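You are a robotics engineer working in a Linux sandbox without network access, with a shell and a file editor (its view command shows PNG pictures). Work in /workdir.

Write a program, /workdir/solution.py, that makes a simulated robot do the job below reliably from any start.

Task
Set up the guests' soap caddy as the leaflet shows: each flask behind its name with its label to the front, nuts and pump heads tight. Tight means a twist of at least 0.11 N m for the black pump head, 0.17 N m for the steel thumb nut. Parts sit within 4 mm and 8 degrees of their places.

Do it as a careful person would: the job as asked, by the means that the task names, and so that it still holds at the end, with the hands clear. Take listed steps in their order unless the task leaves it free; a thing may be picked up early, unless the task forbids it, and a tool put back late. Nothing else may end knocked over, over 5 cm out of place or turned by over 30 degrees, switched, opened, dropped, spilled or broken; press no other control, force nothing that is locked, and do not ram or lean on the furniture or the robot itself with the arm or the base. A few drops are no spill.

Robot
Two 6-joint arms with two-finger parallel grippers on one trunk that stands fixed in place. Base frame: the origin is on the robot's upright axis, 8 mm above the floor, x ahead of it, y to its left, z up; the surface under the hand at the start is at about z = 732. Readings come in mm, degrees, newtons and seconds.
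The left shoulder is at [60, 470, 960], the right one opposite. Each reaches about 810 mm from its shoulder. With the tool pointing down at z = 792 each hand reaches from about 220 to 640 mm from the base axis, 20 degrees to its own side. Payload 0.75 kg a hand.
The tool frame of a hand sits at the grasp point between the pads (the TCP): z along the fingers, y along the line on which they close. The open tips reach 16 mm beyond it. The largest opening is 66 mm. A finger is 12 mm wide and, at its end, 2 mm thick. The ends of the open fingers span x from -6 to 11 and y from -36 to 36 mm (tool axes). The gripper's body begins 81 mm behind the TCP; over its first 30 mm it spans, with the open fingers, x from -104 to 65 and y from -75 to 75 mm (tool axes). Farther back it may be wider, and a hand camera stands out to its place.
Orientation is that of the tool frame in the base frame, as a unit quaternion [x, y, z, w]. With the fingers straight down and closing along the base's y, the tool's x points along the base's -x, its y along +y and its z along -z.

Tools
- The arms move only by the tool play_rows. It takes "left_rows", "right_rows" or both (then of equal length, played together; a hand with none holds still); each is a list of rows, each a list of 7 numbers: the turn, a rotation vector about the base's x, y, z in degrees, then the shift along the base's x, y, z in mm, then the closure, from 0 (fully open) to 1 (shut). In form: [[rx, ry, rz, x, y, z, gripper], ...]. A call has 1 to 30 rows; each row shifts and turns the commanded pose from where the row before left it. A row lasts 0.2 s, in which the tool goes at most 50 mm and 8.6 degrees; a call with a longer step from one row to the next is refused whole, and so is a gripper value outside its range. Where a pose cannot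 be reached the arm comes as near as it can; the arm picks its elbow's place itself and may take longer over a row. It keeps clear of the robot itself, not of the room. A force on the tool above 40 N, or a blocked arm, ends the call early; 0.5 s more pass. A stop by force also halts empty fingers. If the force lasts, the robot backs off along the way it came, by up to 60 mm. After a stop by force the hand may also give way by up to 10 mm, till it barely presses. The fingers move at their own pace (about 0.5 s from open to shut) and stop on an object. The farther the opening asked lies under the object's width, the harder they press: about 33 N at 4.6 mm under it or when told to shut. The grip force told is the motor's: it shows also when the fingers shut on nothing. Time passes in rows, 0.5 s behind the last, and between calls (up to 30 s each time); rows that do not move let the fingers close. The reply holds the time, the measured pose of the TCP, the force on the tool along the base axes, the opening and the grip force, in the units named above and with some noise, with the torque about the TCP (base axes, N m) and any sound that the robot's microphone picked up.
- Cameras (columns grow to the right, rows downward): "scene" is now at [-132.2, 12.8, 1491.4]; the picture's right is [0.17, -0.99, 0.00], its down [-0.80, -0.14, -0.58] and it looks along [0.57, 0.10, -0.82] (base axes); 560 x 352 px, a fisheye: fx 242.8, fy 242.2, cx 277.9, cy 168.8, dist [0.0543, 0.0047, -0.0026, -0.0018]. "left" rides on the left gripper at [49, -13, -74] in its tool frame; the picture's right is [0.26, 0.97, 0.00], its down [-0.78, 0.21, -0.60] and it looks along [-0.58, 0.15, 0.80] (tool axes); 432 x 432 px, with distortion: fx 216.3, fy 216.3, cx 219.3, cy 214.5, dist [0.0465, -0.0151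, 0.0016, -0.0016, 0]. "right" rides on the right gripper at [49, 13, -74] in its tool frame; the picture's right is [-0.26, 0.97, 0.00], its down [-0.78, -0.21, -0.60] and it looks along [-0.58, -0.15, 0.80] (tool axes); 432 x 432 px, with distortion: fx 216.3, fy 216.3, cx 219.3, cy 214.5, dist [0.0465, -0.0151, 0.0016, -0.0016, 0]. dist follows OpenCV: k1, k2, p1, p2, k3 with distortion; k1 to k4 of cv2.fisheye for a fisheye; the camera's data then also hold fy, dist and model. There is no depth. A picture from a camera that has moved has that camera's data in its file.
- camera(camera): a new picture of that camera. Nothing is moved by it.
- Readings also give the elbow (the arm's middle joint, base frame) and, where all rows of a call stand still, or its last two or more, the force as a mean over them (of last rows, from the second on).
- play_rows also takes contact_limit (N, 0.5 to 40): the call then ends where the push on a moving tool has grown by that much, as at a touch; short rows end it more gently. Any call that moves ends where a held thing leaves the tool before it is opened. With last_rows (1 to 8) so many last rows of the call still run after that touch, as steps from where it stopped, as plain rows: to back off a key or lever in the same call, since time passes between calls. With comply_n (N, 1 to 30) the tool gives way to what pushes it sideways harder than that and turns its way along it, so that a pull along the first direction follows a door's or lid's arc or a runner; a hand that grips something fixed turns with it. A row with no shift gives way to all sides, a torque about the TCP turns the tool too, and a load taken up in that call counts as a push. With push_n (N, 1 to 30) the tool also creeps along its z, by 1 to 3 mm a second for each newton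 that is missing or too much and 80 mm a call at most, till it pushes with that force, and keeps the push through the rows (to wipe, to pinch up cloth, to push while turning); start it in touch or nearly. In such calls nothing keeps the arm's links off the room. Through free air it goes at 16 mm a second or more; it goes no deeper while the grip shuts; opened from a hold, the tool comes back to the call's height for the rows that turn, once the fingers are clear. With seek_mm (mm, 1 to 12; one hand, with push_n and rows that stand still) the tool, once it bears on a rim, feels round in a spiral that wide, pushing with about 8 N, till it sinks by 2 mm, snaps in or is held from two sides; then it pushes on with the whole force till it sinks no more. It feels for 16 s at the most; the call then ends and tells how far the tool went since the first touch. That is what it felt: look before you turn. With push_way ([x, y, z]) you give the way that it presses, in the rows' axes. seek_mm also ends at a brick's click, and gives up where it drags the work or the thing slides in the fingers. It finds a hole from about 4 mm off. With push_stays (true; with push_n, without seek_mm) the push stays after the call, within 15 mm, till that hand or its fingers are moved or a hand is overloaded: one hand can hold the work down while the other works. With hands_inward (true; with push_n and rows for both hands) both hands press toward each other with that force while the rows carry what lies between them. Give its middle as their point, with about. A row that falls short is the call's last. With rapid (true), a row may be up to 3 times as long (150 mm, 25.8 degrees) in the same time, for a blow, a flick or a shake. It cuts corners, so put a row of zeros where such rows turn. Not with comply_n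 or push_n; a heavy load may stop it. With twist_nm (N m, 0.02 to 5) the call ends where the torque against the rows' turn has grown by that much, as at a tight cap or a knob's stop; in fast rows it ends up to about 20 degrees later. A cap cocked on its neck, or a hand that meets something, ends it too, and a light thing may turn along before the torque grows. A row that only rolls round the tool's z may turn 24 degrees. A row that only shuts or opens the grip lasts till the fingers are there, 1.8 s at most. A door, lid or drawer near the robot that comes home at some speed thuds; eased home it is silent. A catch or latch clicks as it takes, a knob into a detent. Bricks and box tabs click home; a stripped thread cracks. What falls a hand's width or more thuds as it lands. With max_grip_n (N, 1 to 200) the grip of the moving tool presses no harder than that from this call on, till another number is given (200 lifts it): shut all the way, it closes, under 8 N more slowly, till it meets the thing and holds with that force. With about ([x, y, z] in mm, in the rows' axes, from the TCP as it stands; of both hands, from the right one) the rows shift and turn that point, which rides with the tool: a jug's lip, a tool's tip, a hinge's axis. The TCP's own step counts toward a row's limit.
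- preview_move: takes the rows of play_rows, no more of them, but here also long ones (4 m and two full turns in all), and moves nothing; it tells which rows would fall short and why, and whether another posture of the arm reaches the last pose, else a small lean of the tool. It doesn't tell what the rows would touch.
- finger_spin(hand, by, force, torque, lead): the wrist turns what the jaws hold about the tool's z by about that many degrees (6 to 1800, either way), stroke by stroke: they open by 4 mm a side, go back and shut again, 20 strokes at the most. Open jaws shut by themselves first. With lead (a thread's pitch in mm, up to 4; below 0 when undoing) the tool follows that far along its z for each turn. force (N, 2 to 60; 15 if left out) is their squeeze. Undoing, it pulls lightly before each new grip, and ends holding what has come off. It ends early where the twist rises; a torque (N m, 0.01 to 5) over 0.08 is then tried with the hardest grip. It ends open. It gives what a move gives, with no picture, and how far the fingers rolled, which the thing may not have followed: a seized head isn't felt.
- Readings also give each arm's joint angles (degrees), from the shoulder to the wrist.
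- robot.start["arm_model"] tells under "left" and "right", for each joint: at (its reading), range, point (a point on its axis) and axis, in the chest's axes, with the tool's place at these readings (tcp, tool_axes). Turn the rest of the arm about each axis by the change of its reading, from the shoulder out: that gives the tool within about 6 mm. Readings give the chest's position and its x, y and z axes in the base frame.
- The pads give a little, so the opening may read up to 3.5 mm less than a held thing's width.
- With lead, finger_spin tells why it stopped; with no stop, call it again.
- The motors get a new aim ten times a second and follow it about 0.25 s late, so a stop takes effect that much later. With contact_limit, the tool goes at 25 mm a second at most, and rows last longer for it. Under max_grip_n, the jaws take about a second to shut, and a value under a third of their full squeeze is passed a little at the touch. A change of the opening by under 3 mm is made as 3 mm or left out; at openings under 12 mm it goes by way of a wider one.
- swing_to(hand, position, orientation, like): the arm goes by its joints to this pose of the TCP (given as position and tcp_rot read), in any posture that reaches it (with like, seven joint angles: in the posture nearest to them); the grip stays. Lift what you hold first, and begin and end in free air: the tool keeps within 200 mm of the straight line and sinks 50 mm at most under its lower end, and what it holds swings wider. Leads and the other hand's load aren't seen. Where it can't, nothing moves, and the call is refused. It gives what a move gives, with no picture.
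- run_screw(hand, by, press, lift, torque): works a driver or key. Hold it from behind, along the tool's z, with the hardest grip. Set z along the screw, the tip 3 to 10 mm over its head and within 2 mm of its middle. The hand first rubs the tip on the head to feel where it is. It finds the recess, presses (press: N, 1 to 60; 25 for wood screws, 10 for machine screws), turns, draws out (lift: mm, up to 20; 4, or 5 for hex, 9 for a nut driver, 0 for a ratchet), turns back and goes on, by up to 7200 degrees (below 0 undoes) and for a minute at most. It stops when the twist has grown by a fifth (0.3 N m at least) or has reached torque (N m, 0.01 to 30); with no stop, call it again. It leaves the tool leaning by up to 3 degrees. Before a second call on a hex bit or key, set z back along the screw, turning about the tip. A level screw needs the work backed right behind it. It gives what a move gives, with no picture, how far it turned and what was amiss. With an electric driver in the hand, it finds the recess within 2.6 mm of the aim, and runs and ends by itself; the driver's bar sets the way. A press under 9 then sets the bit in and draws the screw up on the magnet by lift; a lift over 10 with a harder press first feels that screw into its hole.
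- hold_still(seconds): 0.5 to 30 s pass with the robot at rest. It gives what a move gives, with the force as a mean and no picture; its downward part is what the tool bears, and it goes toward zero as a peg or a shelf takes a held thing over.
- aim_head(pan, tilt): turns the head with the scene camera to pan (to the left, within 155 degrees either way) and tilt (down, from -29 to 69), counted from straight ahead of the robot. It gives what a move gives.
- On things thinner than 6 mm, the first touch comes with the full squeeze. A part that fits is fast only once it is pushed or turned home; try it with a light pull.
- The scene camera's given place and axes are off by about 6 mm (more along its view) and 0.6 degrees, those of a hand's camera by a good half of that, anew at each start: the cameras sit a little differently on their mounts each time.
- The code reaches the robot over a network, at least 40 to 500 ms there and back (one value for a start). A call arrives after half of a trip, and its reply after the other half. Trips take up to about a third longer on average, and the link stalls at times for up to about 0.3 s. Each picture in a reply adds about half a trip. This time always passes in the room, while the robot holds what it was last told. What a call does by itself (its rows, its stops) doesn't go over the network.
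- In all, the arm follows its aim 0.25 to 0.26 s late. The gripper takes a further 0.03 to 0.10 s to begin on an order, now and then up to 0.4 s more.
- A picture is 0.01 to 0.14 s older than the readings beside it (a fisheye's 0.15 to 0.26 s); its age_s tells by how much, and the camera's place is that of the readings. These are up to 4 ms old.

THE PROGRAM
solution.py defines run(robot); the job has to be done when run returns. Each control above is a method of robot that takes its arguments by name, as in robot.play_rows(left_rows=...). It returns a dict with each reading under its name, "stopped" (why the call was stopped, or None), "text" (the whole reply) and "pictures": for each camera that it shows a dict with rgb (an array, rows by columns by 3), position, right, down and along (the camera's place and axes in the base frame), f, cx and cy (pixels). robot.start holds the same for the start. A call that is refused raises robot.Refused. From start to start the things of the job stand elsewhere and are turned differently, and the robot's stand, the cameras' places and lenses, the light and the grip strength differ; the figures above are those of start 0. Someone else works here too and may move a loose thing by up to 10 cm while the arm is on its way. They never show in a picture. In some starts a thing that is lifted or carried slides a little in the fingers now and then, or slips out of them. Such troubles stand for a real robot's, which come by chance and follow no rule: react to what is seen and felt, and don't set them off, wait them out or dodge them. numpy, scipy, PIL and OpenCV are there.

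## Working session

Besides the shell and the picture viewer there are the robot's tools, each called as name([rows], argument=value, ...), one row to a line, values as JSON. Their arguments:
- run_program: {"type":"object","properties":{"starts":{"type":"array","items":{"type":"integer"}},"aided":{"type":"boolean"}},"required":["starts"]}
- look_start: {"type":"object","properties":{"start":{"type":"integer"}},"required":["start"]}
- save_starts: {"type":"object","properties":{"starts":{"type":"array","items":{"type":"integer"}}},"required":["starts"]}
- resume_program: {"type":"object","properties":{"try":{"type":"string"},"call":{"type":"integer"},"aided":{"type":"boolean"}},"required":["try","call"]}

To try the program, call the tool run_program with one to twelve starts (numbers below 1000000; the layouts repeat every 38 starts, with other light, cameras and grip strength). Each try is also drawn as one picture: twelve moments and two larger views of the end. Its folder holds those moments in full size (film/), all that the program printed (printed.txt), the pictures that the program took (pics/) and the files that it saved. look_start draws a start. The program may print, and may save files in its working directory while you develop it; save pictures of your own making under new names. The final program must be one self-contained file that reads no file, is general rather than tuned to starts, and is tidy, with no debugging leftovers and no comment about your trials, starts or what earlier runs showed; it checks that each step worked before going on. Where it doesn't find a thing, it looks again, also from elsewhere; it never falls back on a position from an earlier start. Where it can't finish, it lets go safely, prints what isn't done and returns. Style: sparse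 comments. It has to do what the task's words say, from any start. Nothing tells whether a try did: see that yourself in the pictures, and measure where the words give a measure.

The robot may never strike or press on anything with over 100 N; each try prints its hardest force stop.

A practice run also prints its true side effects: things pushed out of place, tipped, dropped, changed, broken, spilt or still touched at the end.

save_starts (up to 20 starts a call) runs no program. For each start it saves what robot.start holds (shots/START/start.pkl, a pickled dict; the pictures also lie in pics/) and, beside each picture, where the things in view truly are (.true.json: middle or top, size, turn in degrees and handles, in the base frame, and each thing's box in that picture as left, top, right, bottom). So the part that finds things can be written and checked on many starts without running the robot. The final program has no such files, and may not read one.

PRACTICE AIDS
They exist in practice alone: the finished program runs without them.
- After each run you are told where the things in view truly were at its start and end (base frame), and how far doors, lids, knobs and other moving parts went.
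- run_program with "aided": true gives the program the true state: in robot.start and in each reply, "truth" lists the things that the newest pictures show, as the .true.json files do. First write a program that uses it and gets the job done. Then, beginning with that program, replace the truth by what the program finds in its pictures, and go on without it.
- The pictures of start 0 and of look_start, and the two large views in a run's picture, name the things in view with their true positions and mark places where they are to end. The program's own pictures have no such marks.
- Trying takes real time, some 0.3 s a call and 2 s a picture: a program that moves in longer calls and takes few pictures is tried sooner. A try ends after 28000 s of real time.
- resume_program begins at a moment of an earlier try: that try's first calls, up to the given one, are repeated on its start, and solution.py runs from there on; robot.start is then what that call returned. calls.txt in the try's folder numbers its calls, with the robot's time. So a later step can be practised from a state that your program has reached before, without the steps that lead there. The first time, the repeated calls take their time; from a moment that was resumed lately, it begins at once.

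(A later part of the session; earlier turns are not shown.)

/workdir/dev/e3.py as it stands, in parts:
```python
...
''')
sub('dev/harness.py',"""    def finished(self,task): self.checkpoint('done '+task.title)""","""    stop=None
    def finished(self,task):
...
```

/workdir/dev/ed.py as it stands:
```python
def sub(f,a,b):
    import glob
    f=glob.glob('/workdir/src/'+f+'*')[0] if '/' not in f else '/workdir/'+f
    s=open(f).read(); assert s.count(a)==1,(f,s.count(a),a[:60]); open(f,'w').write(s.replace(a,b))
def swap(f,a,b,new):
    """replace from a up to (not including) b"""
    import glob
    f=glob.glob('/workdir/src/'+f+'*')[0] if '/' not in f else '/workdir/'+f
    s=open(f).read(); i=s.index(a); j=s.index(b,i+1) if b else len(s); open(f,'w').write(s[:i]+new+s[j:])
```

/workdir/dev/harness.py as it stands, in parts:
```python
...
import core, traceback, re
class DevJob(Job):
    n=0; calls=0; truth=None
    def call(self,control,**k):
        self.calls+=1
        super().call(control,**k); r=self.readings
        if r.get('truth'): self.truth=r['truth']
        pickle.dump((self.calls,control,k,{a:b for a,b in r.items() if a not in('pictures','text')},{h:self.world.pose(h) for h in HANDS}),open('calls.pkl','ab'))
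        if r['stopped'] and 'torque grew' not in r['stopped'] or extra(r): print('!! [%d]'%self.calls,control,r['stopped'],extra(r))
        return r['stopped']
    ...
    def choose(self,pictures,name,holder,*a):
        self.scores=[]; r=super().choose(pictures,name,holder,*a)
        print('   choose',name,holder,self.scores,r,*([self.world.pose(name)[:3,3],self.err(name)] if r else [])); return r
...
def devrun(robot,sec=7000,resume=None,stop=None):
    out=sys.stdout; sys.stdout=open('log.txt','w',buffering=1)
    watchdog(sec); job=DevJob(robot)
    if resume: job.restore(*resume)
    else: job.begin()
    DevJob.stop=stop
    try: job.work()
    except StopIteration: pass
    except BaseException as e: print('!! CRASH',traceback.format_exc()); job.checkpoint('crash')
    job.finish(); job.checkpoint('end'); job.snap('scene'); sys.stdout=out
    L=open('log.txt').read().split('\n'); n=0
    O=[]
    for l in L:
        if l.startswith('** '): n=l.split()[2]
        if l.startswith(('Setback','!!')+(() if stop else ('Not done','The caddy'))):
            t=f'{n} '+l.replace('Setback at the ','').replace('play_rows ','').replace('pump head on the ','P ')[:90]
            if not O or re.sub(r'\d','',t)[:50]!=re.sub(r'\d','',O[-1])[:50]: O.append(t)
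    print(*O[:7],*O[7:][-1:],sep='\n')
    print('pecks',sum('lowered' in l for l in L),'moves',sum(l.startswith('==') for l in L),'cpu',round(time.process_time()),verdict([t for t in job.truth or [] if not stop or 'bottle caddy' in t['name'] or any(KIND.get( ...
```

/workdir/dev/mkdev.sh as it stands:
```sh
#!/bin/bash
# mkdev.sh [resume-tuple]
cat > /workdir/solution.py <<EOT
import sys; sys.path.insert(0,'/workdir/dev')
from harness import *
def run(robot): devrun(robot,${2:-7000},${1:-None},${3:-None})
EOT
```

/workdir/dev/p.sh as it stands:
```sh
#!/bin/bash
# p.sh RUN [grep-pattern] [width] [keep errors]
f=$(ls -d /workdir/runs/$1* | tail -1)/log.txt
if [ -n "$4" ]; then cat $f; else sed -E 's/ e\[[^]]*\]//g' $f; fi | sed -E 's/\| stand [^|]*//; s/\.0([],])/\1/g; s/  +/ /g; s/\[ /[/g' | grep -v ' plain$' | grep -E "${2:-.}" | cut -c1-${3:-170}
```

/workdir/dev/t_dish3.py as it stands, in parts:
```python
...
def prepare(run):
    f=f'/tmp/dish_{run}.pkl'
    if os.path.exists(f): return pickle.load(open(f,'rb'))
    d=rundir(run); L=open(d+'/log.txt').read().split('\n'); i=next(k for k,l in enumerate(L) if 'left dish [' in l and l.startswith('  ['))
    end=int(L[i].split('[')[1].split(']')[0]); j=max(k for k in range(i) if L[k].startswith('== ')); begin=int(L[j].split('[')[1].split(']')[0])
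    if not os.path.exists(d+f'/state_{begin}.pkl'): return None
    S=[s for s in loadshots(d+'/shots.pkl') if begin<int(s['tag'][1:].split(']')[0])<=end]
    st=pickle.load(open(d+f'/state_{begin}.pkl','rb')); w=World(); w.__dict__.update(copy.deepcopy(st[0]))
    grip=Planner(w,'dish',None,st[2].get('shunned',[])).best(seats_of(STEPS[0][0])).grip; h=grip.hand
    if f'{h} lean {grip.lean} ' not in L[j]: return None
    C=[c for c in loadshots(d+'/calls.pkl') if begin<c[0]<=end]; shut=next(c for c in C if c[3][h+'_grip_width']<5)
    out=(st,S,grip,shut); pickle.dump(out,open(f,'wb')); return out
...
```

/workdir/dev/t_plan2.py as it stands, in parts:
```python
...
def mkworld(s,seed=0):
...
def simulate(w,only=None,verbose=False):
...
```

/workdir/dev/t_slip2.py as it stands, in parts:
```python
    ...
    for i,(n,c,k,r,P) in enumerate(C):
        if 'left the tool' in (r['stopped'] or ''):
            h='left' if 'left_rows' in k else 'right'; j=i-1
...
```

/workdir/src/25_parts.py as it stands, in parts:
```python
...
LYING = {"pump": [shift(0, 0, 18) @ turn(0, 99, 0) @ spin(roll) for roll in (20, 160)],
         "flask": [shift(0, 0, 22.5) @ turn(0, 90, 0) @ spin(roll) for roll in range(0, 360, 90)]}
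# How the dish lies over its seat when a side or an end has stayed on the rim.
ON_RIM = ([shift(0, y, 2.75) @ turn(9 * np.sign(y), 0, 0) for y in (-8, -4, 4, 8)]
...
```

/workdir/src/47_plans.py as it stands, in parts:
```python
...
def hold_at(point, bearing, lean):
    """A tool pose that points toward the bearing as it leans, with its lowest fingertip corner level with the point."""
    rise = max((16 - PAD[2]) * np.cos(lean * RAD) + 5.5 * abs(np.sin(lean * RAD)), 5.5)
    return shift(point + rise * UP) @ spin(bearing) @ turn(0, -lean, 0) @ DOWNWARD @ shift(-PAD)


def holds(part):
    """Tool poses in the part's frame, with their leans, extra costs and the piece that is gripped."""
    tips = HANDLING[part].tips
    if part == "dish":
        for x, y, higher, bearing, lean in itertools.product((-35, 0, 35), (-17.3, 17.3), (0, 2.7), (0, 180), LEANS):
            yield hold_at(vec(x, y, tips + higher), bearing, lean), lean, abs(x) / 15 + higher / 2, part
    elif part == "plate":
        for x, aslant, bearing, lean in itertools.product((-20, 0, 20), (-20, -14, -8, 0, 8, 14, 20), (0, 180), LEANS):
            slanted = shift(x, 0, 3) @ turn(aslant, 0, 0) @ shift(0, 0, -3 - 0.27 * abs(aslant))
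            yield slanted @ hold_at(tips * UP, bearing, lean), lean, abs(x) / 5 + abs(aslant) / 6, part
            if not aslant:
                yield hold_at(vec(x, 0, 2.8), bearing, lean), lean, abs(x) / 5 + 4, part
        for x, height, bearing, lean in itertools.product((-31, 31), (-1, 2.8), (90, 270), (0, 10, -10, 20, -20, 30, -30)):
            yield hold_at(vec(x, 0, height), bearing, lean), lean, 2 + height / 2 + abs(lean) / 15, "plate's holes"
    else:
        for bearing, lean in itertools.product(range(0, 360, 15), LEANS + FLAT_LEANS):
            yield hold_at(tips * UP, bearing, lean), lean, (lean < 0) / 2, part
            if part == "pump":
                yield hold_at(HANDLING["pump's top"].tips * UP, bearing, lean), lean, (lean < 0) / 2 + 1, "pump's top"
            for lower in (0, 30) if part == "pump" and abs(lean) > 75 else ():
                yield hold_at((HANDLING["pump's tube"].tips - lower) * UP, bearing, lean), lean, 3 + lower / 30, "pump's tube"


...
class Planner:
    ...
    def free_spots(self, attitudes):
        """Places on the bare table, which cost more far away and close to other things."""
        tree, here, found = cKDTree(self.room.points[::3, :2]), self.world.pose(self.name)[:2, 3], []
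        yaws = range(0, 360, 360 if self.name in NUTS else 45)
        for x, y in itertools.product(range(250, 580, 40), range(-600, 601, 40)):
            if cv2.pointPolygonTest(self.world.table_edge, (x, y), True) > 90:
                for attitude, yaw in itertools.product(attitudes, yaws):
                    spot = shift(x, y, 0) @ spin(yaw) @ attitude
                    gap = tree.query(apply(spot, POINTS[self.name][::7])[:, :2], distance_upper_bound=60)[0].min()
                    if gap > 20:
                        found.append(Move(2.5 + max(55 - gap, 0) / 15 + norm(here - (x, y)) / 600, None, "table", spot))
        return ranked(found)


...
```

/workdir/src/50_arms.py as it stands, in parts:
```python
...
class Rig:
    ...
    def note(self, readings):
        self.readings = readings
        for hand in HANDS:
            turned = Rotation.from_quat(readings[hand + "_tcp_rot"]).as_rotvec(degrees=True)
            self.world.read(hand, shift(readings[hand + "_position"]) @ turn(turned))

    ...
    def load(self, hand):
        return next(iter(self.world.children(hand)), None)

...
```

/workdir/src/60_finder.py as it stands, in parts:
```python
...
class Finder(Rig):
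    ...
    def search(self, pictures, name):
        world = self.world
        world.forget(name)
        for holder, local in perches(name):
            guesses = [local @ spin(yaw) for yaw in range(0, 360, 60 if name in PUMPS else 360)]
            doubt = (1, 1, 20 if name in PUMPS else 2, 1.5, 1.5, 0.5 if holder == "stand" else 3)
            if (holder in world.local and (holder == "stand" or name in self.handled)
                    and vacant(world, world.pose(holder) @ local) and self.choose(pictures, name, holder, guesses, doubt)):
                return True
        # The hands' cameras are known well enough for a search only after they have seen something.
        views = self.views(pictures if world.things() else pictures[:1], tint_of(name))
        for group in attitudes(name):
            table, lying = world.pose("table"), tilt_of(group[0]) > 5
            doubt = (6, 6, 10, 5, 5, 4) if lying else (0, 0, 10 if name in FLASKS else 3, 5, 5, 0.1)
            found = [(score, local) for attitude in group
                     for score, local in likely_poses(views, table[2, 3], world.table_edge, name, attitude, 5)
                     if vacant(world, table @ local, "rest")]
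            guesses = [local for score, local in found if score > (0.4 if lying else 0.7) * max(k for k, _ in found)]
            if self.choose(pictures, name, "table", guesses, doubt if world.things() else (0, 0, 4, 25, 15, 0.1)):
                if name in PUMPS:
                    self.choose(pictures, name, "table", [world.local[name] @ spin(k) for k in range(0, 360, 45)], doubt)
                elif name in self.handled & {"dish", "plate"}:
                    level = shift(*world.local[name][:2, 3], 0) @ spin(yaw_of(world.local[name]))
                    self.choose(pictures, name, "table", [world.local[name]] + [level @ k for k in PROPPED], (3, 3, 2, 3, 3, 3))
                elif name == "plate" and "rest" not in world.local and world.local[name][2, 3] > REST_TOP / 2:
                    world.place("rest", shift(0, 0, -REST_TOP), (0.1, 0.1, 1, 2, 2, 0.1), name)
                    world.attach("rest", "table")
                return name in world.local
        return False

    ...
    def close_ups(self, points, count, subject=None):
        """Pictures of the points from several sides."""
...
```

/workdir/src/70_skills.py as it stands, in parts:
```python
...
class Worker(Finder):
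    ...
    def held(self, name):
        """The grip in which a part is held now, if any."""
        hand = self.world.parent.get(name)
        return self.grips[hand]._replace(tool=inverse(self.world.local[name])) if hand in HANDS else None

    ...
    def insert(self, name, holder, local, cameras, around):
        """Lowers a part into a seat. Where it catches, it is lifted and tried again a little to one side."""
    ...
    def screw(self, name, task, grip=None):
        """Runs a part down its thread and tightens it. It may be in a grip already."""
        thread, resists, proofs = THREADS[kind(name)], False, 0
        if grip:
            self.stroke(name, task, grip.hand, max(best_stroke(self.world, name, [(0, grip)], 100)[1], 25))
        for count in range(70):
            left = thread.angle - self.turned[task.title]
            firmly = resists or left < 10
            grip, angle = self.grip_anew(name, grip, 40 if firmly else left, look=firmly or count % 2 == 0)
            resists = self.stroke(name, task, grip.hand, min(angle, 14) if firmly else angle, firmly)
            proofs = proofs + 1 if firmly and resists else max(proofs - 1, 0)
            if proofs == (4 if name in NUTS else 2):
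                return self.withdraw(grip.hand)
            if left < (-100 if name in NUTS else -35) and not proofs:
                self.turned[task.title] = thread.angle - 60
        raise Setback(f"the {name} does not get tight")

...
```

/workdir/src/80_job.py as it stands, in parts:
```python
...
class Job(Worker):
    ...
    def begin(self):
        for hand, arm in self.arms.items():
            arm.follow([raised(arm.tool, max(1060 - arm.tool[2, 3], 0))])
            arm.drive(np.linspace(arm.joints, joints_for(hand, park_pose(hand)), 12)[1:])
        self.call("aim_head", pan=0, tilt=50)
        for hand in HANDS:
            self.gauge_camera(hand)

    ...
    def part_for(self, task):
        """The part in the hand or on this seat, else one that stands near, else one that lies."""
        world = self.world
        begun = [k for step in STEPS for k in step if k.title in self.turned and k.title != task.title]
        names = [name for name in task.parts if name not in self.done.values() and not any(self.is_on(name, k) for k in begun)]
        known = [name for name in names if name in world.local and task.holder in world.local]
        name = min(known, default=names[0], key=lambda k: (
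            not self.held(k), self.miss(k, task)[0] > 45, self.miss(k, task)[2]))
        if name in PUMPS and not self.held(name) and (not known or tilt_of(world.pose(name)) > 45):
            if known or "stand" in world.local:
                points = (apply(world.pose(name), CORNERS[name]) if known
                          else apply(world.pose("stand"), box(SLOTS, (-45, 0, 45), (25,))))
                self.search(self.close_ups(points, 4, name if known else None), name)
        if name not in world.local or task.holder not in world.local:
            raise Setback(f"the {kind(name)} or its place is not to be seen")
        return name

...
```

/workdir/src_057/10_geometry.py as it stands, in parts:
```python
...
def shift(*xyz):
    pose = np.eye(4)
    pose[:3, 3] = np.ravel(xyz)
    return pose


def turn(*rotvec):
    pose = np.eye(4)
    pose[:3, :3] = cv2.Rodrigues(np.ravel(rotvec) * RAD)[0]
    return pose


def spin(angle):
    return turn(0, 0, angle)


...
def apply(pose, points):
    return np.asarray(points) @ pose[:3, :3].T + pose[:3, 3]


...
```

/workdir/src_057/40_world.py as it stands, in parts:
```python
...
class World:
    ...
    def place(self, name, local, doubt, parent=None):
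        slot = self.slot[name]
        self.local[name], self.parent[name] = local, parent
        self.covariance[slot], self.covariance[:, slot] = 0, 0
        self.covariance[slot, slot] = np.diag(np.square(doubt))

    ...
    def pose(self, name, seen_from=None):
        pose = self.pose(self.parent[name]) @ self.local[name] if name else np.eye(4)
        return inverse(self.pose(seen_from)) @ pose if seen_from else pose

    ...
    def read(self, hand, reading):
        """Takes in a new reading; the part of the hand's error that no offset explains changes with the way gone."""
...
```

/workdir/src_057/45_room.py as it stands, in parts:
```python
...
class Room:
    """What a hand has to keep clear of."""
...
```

```bash
cd /workdir/dev; cat > t_drop2.py <<'E'
from core import *
import re
for d in sorted(glob.glob('/workdir/runs/0[3-6]*')):
    if not os.path.exists(d+'/log.txt') or not os.path.exists(d+'/calls.pkl'): continue
    L=open(d+'/log.txt').read().split('\n'); last=''; ev=[]
    for i,l in enumerate(L):
        if l.startswith('=='): last=l
        if 'stroke' in l: last=''
        if l.startswith('!!') and 'left the tool' in l and last: ev.append((int(re.search(r'\[(\d+)\]',l)[1]),last[:50]))
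    if not ev: continue
    C={}
    with open(d+'/calls.pkl','rb') as f:
        while True:
            try: c=pickle.load(f); C[c[0]]=c
            except EOFError: break
    for n,last in ev:
        h='left' if ' left ' in last else 'right'; prev=max(k for k in C if k<n)
        print(d[-12:],last,'z',round(C[prev][3][h+'_position'][2]),'->',round(C[n][3][h+'_position'][2]),'moved',round(norm(np.subtract(C[n][3][h+'_position'],C[prev][3][h+'_position']))),[l for l in C[n][3].keys() if 'sound' in l])
E
timeout 200 python3 t_drop2.py | tail -20; ./p.sh 062_start408 . 150 | grep -B4 -A8 "did not come" | head -30
```

```text
052_start383 == [32] dish left lean 10 w1.5 to caddy cost 0.3 [ z 792 -> 866 moved 78 []
052_start383 == [149] dish left lean 0 w1.5 to caddy cost 0.0 [ z 766 -> 776 moved 9 []
052_start384 == [260] plate left lean -10 w42 to caddy cost 0.1 z 809 -> 955 moved 184 []
052_start386 == [219] dish left lean 20 w1.5 to caddy cost 0.0  z 803 -> 802 moved 3 []
052_start386 == [1829] second pump right lean 38 w21 to teal fl z 960 -> 972 moved 12 []
053_start394 == [32] dish left lean 0 w1.5 to caddy cost 0.0 [  z 805 -> 1092 moved 429 []
053_start394 == [201] dish left lean 0 w1.5 to caddy cost 0.2 [ z 1065 -> 1066 moved 36 []
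054_start393 == [527] plate left lean 10 w42 to caddy cost 8.1  z 785 -> 927 moved 247 []
054_start394 == [521] first nut right lean 20 w23 to caddy cost z 766 -> 789 moved 22 []
057_start397 == [112] pink flask left lean 30 w23 to caddy cost z 921 -> 944 moved 106 []
062_start404 == [258] plate right lean 0 w42 to caddy cost 3.5  z 786 -> 867 moved 83 []
062_start408 == [121] pink flask left lean 20 w23 to caddy cost z 875 -> 901 moved 26 []
062_start413 == [218] plate right lean 30 w37 to table cost 14. z 796 -> 964 moved 180 []
#37 [125] left pink f 0.76/440/1.1
#38 [127] left pink f 0.76/483/0.5
#39 [129] left pink f 0.76/567/1.0
!! [134] play_rows stopped in row 7 (left hand): the held thing left the tool; the commanded pose is now the measured one []
Setback at the pink flask: the pink flask did not come along
** CHECKPOINT 134 t 239.1 cpu 68 recover
 choose pink flask caddy [-0.22] False
 choose pink flask table [0.34, 0.24, 0.34, 0.34, 0.34] True [299.7 440.6 732.9] 
** CHECKPOINT 162 t 285.4 cpu 74 recovered
== [162] pink flask left lean 30 w23 to caddy cost 0.6 [0. 25.2 10. ] 0 True
#51 [165] left pink f 0.78/472/1.7
#52 [167] left pink f 0.77/488/0.6
#53 [169] left pink f 0.73/549/0.6
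```

```bash
cd /workdir/dev; cat > e2.py <<'E'
from ed import *
sub('25','''for roll in range(0, 360, 90)]}
''','''for roll in range(0, 360, 90)],
         "nut": [shift(-10, 0, 11.5) @ turn(0, 90, 0)]}
TUMBLED_NUT = [np.eye(4), shift(0, 0, NUT_TOP) @ turn(180, 0, 0)] + [spin(k) @ LYING["nut"][0] for k in range(0, 360, 45)]
''')
sub('60','''            if self.choose(pictures, name, "table", guesses, doubt if''','''            if name in self.handled.intersection(NUTS):
                guesses, doubt = [local @ k for local in guesses[:3] for k in TUMBLED_NUT], (0, 0, 12, 4, 4, 0.1)
            if self.choose(pictures, name, "table", guesses, doubt if''')
sub('47','''            yield hold_at(tips * UP, bearing, lean), lean, (lean < 0) / 2, part
''','''            yield hold_at(tips * UP * (part != "nut" or lean < 110), bearing, lean), lean, (lean < 0) / 2, part
''')
sub('47','''360 if self.name in NUTS else 45)''','''45)''')
swap('80','''        if name in PUMPS and not self.held(name) and (not known''','''        if name not in world.local or task.holder''','''        fallen = name in PUMPS or name in self.handled.intersection(NUTS)
        if fallen and known and world.parent[name] == "table":
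            self.search(self.close_ups(apply(world.pose(name), CORNERS[name]), 4, name), name)
        elif name in PUMPS and not known and "stand" in world.local:
            self.search(self.close_ups(apply(world.pose("stand"), box(SLOTS, (-45, 0, 45), (25,))), 4), name)
''')
sub('dev/harness.py','''    def call(self,control,**k):
        self.calls+=1
''','''    drops=(); fuse=None
    def put(self,name,hand,holder,local):
        k=next((k for k in self.drops if k in name),None)
        if k and name not in getattr(self,'dropped',()):
            self.drops=list(self.drops); self.drops.remove(k); self.dropped=[*getattr(self,'dropped',()),name]
            self.fuse=int(np.random.default_rng(self.calls+START).integers(3,20))
        try: super().put(name,hand,holder,local)
        finally: self.fuse=None
    def call(self,control,**k):
        if self.fuse is not None and control=='play_rows':
            h=next(h for h in HANDS if h+'_rows' in k); rows=k[h+'_rows']
            if not self.load(h): self.fuse=None
            elif len(rows)>self.fuse or len(rows)<30:
                rows=[list(r) for r in rows[:self.fuse+2]]; self.fuse=None
                for r in rows[-2:]: r[6]=1-(self.arms[h].opening+10)/66
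                self.call(control,**{h+'_rows':rows}); print('!! DROP',self.load(h),'from',round(self.world.pose(self.load(h),'table')[2,3]))
                self.call(control,**{h+'_rows':[[0.]*6+[1.]]*4}); return 'injected drop'
            else: self.fuse-=len(rows)
        self.calls+=1
''')
sub('dev/harness.py','''class DevJob(Job):''','''START=int((re.findall(r'start(\\d+)',os.getcwd()) or [0])[0])
class DevJob(Job):''')
sub('dev/harness.py','''    else: job.begin()
''','''    else: job.begin(); job.drops=eval(open('/workdir/dev/drops.txt').read()).get(START,())
''')
E
python3 e2.py; cat t_plan2.py; cat par.sh
```

```text
from core import *
from lay import layout
def mkworld(s,seed=0):
    w=World(); L=layout(s); P=true_poses([t for t in L if not t['tilt']]); z=P['caddy'][2,3]; w.local['table']=shift(0,0,z); rng=np.random.default_rng(s+seed)
    for h in HANDS: w.offsets[h]=rng.normal(size=6)*ARM_DOUBT[:6]; w.read(h,park_pose(h))
    if 'stand' in P: P['stand']=P['stand']
    for k,p in P.items(): w.place(k,shift(0,0,-z)@p,(.05,.05,2,4,4,.1),'table')
    for k in PUMPS:
        if k in P and 'stand' in P: w.attach(k,'stand')
    w.table_edge=np.float32([[130,-700],[130,700],[900,700],[900,-700]]).reshape(-1,1,2)
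    return w
class J(Job):
    def __init__(self,w): self.world=w; self.done={}; self.setbacks=Counter(); self.turned={}; self.grips={}
def simulate(w,only=None,verbose=False):
    j=J(w); out=[]
    for step in STEPS:
        while waiting:=[t for t in step if t.title not in j.done]:
            task=min(waiting,key=j.precedence); names=[k for k in task.parts if k not in j.done.values()]; known=[k for k in names if k in w.local]
            name=min(known,key=lambda k:j.miss(k,task)[2]) if known else names[0]; txt=[]; worst=0
            if known and (not only or kind(name) in only):
                for _ in range(4):
                    pl=Planner(w,name); m=pl.best(seats_of(task))
                    if not m.grip: txt.append(f'NONE{len(pl.first)}'); worst=99; break
                    txt.append(f'{m.grip.hand[0]}{m.grip.lean}w{m.grip.handling.width:.0f}{m.holder[0]}/{m.cost:.0f}'); w.place(name,m.local,np.ones(6),m.holder); worst=max(worst,m.cost)
                    if m.final: break
                else: txt.append('LOOP'); worst=99
            w.place(name,task.local,np.ones(6),task.holder)
            if kind(name) in THREADS and (not only or kind(name) in only):
                options=[(c,g._replace(tool=raised(g.tool,1.5))) for c,g in ways_to_hold(name) if 0<=g.lean<55]; A=[]
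                for yaw in (0,100,220) if name in PUMPS else (0,):
                    w.place(name,task.local@shift(0,0,-6)@spin(yaw),np.ones(6),task.holder); g,a=best_stroke(w,name,options,700); A.append(a)
                txt.append(f'S{g.hand[0]}{g.lean}:{min(A):.0f}'); worst=max(worst,99*(min(A)<40))
                w.place(name,task.local@shift(0,0,-6),np.ones(6),task.holder)
            if worst>7 or verbose: out.append(task.title.replace('pump head on the ','P')[:5]+' '+','.join(txt))
            j.done[task.title]=name
    return out
if __name__=='__main__':
    for s in eval(sys.argv[1]):
        t0=time.time(); w=mkworld(s); p=w.pose('plate')[:2,3]; out=simulate(w,sys.argv[2:])
        if out: print(s,s%38,p.round(),' | '.join(out),f'{time.time()-t0:.0f}s',flush=True)
#!/bin/bash
# par.sh script "expr-of-starts" args
s=$1; L=$2; shift; shift
timeout 560 python3 /workdir/dev/$s "($L)[0::2]" "$@" > /workdir/dev/o1.txt 2>&1 &
timeout 560 python3 /workdir/dev/$s "($L)[1::2]" "$@" > /workdir/dev/o2.txt 2>&1
wait; cat /workdir/dev/o1.txt /workdir/dev/o2.txt
```

```bash
cd /workdir/dev; cat > t_plan3.py <<'E'
from t_plan2 import *
part=sys.argv[2]
for s in eval(sys.argv[1]):
    t0=time.time(); w=mkworld(s); rng=np.random.default_rng(s)
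    for i,k in enumerate(NUTS if part=='nut' else FLASKS[s%3:][:1]):
        if k not in w.local: continue
        att=TUMBLED_NUT[1+i] if part=='nut' else LYING['flask'][s%4]; room=Room(w,[k]); tree=cKDTree(room.points); p=w.local[k][:3,3]
        for _ in range(100):
            l=shift(p+np.r_[rng.normal(size=2)*30,0])@spin(rng.uniform(0,360))@att
            if tree.query(apply(w.pose('table')@l,POINTS[k]))[0].min()>5: break
        w.place(k,l,np.ones(6),'table')
    print(s,' | '.join(simulate(w,[part],True)),f'{time.time()-t0:.0f}s',flush=True)
E
./par.sh t_plan3.py "range(380,396)" nut | cut -c1-170;  ./par.sh t_plan3.py "range(380,396)" flask | cut -c1-170
```

```text
Traceback (most recent call last):
  File "/workdir/dev/t_plan3.py", line 4, in <module>
    t0=time.time(); w=mkworld(s); rng=np.random.default_rng(s)
                      ~~~~~~~^^^
  File "/workdir/dev/t_plan2.py", line 4, in mkworld
    w=World(); L=layout(s); P=true_poses([t for t in L if not t['tilt']]); z=P['caddy'][2,3]; w.local['table']=shift(0,0,z); rng=np.random.default_rng(s+seed)
                 ~~~~~~^^^
  File "/workdir/dev/lay.py", line 5, in layout
    for t in json.load(open(f'/workdir/shots/{s}/pics/000_{c}.true.json'))['things']:
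                       ~~~~^^^^^^^^^^^^^^^^^^^^^^^^^^^^^^^^^^^^^^^^^^^^^^
FileNotFoundError: [Errno 2] No such file or directory: '/workdir/shots/380/pics/000_scene.true.json'
Traceback (most recent call last):
  File "/workdir/dev/t_plan3.py", line 4, in <module>
    t0=time.time(); w=mkworld(s); rng=np.random.default_rng(s)
                      ~~~~~~~^^^
  File "/workdir/dev/t_plan2.py", line 4, in mkworld
    w=World(); L=layout(s); P=true_poses([t for t in L if not t['tilt']]); z=P['caddy'][2,3]; w.local['table']=shift(0,0,z); rng=np.random.default_rng(s+seed)
                 ~~~~~~^^^
  File "/workdir/dev/lay.py", line 5, in layout
    for t in json.load(open(f'/workdir/shots/{s}/pics/000_{c}.true.json'))['things']:
                       ~~~~^^^^^^^^^^^^^^^^^^^^^^^^^^^^^^^^^^^^^^^^^^^^^^
FileNotFoundError: [Errno 2] No such file or directory: '/workdir/shots/381/pics/000_scene.true.json'
Traceback (most recent call last):
  File "/workdir/dev/t_plan3.py", line 4, in <module>
    t0=time.time(); w=mkworld(s); rng=np.random.default_rng(s)
                      ~~~~~~~^^^
  File "/workdir/dev/t_plan2.py", line 4, in mkworld
    w=World(); L=layout(s); P=true_poses([t for t in L if not t['tilt']]); z=P['caddy'][2,3]; w.local['table']=shift(0,0,z); rng=np.random.default_rng(s+seed)
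                 ~~~~~~^^^
  File "/workdir/dev/lay.py", line 5, in layout
    for t in json.load(open(f'/workdir/shots/{s}/pics/000_{c}.true.json'))['things']:
                       ~~~~^^^^^^^^^^^^^^^^^^^^^^^^^^^^^^^^^^^^^^^^^^^^^^
FileNotFoundError: [Errno 2] No such file or directory: '/workdir/shots/380/pics/000_scene.true.json'
Traceback (most recent call last):
  File "/workdir/dev/t_plan3.py", line 4, in <module>
    t0=time.time(); w=mkworld(s); rng=np.random.default_rng(s)
                      ~~~~~~~^^^
  File "/workdir/dev/t_plan2.py", line 4, in mkworld
    w=World(); L=layout(s); P=true_poses([t for t in L if not t['tilt']]); z=P['caddy'][2,3]; w.local['table']=shift(0,0,z); rng=np.random.default_rng(s+seed)
                 ~~~~~~^^^
  File "/workdir/dev/lay.py", line 5, in layout
    for t in json.load(open(f'/workdir/shots/{s}/pics/000_{c}.true.json'))['things']:
                       ~~~~^^^^^^^^^^^^^^^^^^^^^^^^^^^^^^^^^^^^^^^^^^^^^^
FileNotFoundError: [Errno 2] No such file or directory: '/workdir/shots/381/pics/000_scene.true.json'
```

```bash
cd /workdir/dev; ./par.sh t_plan3.py "range(0,16)" nut 2>&1| cut -c1-170 | head -20;  ./par.sh t_plan3.py "range(0,16)" flask 2>&1 | cut -c1-170 | head -20
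```

```text
0 drip   | teal   | pink   | orang  | lock   | right NONE12,Sl30:128 | left  r-80w23c/5,Sr0:242 | Poran  | Ppink  | Pteal  3s
2 drip   | orang  | pink   | teal   | lock   | left  r45w23t/8,l38w23c/2,Sl0:242 | right NONE0,Sl20:128 | Pteal  | Ppink  | Poran  1s
4 drip   | orang  | pink   | teal   | lock   | left  NONE13,Sl0:242 | right r-38w23c/1,Sr0:242 | Pteal  | Ppink  | Poran  4s
6 drip   | orang  | pink   | teal   | lock   | left  NONE10,Sl20:142 | right r-38w23c/1,Sr20:112 | Pteal  | Ppink  | Poran  3s
8 drip   | orang  | pink   | teal   | lock   | left  r80w23c/7,Sl20:120 | right NONE0,Sr0:242 | Pteal  | Ppink  | Poran  1s
10 drip   | orang  | pink   | teal   | lock   | left  NONE6,Sl0:242 | right r90w23c/4,Sr0:242 | Pteal  | Ppink  | Poran  4s
12 drip   | orang  | pink   | teal   | lock   | left  r135w23t/12,r45w23c/2,Sl20:120 | right r52w23c/3,Sr0:242 | Pteal  | Ppink  | Poran  4s
14 drip   | orang  | pink   | teal   | lock   | left  NONE0,Sl0:242 | right r90w23c/8,Sr20:128 | Pteal  | Ppink  | Poran  1s
1 drip   | orang  | pink   | teal   | lock   | left  r135w23t/12,r-38w23c/1,Sr30:142 | right r-65w23c/5,Sr0:242 | Pteal  | Ppink  | Poran  4s
3 drip   | orang  | pink   | teal   | lock   | left  l-38w23c/2,Sl0:242 | right r135w23t/12,l-38w23c/1,Sl30:112 | Pteal  | Ppink  | Poran  4s
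5 drip   | orang  | pink   | teal   | lock   | left  NONE0,Sl30:105 | right Sr0:242 | Pteal  | Ppink  | Poran  0s
7 drip   | orang  | pink   | teal   | lock   | left  NONE0,Sl0:242 | right Sl38:82 | Pteal  | Ppink  | Poran  0s
9 drip   | teal   | pink   | orang  | lock   | right NONE3,Sl0:242 | left  Sr0:242 | Poran  | Ppink  | Pteal  3s
11 drip   | orang  | pink   | teal   | lock   | left  NONE0,Sl0:242 | right r52w23c/7,Sl45:105 | Pteal  | Ppink  | Poran  1s
13 drip   | orang  | pink   | teal   | lock   | left  r52w23c/3,Sl0:242 | right NONE12,Sr0:242 | Pteal  | Ppink  | Poran  4s
15 drip   | orang  | pink   | teal   | lock   | left  NONE12,Sl0:242 | right r-38w23c/2,Sr30:98 | Pteal  | Ppink  | Poran  3s
0 drip   | teal  l90w23t/10,l38w23c/1 | pink  l30w23c/1 | orang l0w23t/3,l30w23c/1 | lock   | right  | left   | Poran  | Ppink  | Pteal  2s
2 drip   | orang l-30w23t/6,l10w23c/0 | pink  l0w23c/0 | teal  l0w23c/0 | lock   | left   | right  | Pteal  | Ppink  | Poran  1s
4 drip   | orang l30w23c/1 | pink  l80w23t/9,l20w23c/0 | teal  l0w23c/0 | lock   | left   | right  | Pteal  | Ppink  | Poran  1s
6 drip   | orang l52w23c/2 | pink  l38w23c/1 | teal  l-30w23t/6,l30w23c/1 | lock   | left   | right  | Pteal  | Ppink  | Poran  0s
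8 drip   | orang l45w23t/6,l52w23c/2 | pink  l38w23c/1 | teal  l30w23c/1 | lock   | left   | right  | Pteal  | Ppink  | Poran  1s
10 drip   | orang l20w23t/3,l20w23c/0 | pink  l52w23t/6,l10w23c/0 | teal  l0w23c/0 | lock   | left   | right  | Pteal  | Ppink  | Poran  2s
12 drip   | orang l0w23t/3,r20w23c/0 | pink  l38w23c/1 | teal  l45w23c/1 | lock   | left   | right  | Pteal  | Ppink  | Poran  2s
14 drip   | orang l80w23t/9,l30w23c/1 | pink  l20w23c/0 | teal  l0w23c/0 | lock   | left   | right  | Pteal  | Ppink  | Poran  1s
1 drip   | orang r38w23c/1 | pink  l45w23t/6,l38w23c/1 | teal  l30w23c/1 | lock   | left   | right  | Pteal  | Ppink  | Poran  1s
3 drip   | orang l10w23c/0 | pink  l0w23c/0 | teal  l90w23c/9 | lock   | left   | right  | Pteal  | Ppink  | Poran  0s
5 drip   | orang l90w23t/9,r30w23c/1 | pink  l45w23c/1 | teal  l30w23c/1 | lock   | left   | right  | Pteal  | Ppink  | Poran  1s
7 drip   | orang l20w23c/0 | pink  l-30w23c/1 | teal  l0w23c/0 | lock   | left   | right  | Pteal  | Ppink  | Poran  0s
9 drip   | teal  NONE0 | pink  l30w23c/1 | orang l20w23c/0 | lock   | right  | left   | Poran  | Ppink  | Pteal  0s
11 drip   | orang l80w23c/4 | pink  l10w23c/0 | teal  l0w23c/0 | lock   | left   | right  | Pteal  | Ppink  | Poran  0s
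13 drip   | orang l20w23c/0 | pink  l60w23t/8,l10w23c/0 | teal  l0w23c/0 | lock   | left   | right  | Pteal  | Ppink  | Poran  1s
15 drip   | orang l45w23c/1 | pink  l30w23c/1 | teal  l-30w23c/1 | lock   | left   | right  | Pteal  | Ppink  | Poran  0s
```

```bash
cd /workdir/dev; ./p.sh 062_start410 . 170 | grep -B12 -A14 "cannot reach" | grep -v "step" | head -40; ./p.sh 057_start387 . 170 | grep -B5 -A1 "cannot reach" | grep -v "step" | head
```

```text
 [927] stroke second pump r20 w31.2 90/90 sum 240 Tz 0.07 g33 y[-138] F [-8. -10. 0.] pad [-0.1 -0.9 15.8]
#181 [933] left whole 0.59/1560/1.4 | plate 0.74/582/0.8 | second 0.53/267/1.5
 [938] stroke second pump l52 w20.5 60/60 sum 300 Tz 0.16 g33 y[-78] F [-16. 12. 1.] pad [1.6 -2. 49.1]
#182 [944] right whole 0.62/1998/1.6 | plate 0.73/496/1.6 | second 0.62/234/1.7
 [950] stroke second pump r20 w31.2 90/90 sum 390 Tz 0.10 g34 y[11] F [-9. -10. 0.] pad [0.1 0.7 13.9]
#183 [955] right whole 0.60/1229/1.7 | plate 0.70/428/0.5 | second 0.60/201/1.1
 [961] stroke second pump r52 w31.2 52/52 sum 442 Tz 0.16 g33 y[63] F [6. 3. -1.] pad [-0.7 -0.2 14.6]
#184 [966] right whole 0.59/1818/0.8 | plate 0.75/440/1.9 | second 0.65/228/2.3
 [970] stroke second pump r20 w31.2 97/98 sum 539 Tz 0.12 g33 y[160] F [-8. -11. -2.] pad [1.6 -1.8 12.9]
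#185 [975] right whole 0.64/1854/1.8 | plate 0.77/588/1.2 | second 0.65/252/1.7
 [982] stroke second pump r20 w30.9 75/75 sum 614 Tz 0.10 g33 y[-126] F [-9. -10. 0.] pad [-0. -0.4 11.8]
#186 [987] right whole 0.65/1763/1.0 | plate 0.75/457/1.1 | second 0.67/272/3.7
Setback at the pump head on the pink flask: the right hand cannot reach so far
** CHECKPOINT 987 t 1803.2 cpu 112 recover
** CHECKPOINT 1015 t 1849.5 cpu 114 recovered
#198 [1018] left whole 0.58/1685/2.5 | plate 0.74/612/1.4 | second 0.54/261/3.3
 [1026] stroke second pump l52 w20.2 60/60 sum 674 Tz 0.14 g33 y[-66] F [-11. 9. 1.] pad [2.2 0.4 48.5]
#199 [1032] right whole 0.61/1908/2.0 | plate 0.75/469/1.4 | second 0.77/230/1.5
 [1041] stroke second pump r20 w30.7 34/46 sum 708 STOP Tz 0.02 g33 y[-31] F [-7. -5. -0.] pad [-2.7 -1.3 15.3]
#200 [1046] right whole 0.64/2058/2.0 | plate 0.81/652/1.3 | second 0.79/216/1.2
 [1052] stroke second pump r20 w31.0 FIRM 4/14 sum 712 STOP Tz 0.04 g33 y[-28] F [-6. -6. -3.] pad [-0.2 -0. 14.8]
#201 [1057] right whole 0.64/2222/1.8 | plate 0.80/669/1.1 | second 0.79/218/1.1
 [1062] stroke second pump r20 w31.0 FIRM 2/14 sum 714 STOP Tz 0.02 g33 y[-26] F [-8. -6. -5.] pad [-0.4 -1.9 15.8]
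#202 [1065] left whole 0.84/42/0.9 | second 0.00/0/0.0
#203 [1066] right whole 0.63/2322/1.6 | plate 0.80/660/0.8 | second 0.82/198/0.8
 [1066] left second pump [-0. -0. 17.1 0.1 -0. -5. ]
** CHECKPOINT 1066 t 1936.6 cpu 116 done pump head on the pink flask
#213 [1066] left whole 0.60/2336/1.9 | plate 0.80/477/1.1 | first 0.80/222/1.0
 [1076] stroke first pump l20 w30.7 75/75 sum 93 Tz 0.12 g33 y[86] F [-14. 9. -1.] pad [-1.2 -0. 13.6]
#214 [1081] left whole 0.67/1280/2.1 | plate 0.74/401/1.7 | first 0.72/296/2.0
 [1088] stroke first pump l30 w30.4 45/45 sum 138 Tz 0.16 g33 y[131] F [-12. 6. 2.] pad [-0.4 -0.1 14.7]
#215 [1093] left whole 0.62/2454/0.9 | plate 0.74/587/0.6 | first 0.63/273/1.6
Setback at the pump head on the orange flask: the left hand cannot reach so far
** CHECKPOINT 1093 t 1956.5 cpu 110 recover
```

```bash
cd /workdir/dev; sed -i 's/for count in range(70):/for count in range(110):/' ../src/70_skills.py; cat > drops.txt <<'E'
{404:['nut','nut'],414:['nut','nut','pump'],402:['flask','nut','nut'],416:['dish','nut','nut'],418:['flask','plate','pump'],419:['flask','flask','nut'],420:['dish','plate','nut','pump'],421:['flask','nut','nut','pump'],422:['dish','flask','plate','nut']}
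E
./mkdev.sh; python3 -c "
import sys; sys.path.insert(0,'/workdir/dev')
from harness import *
print(START)"; cat ../solution.py
```

```text
0
import sys; sys.path.insert(0,'/workdir/dev')
from harness import *
def run(robot): devrun(robot,7000,None,None)
```

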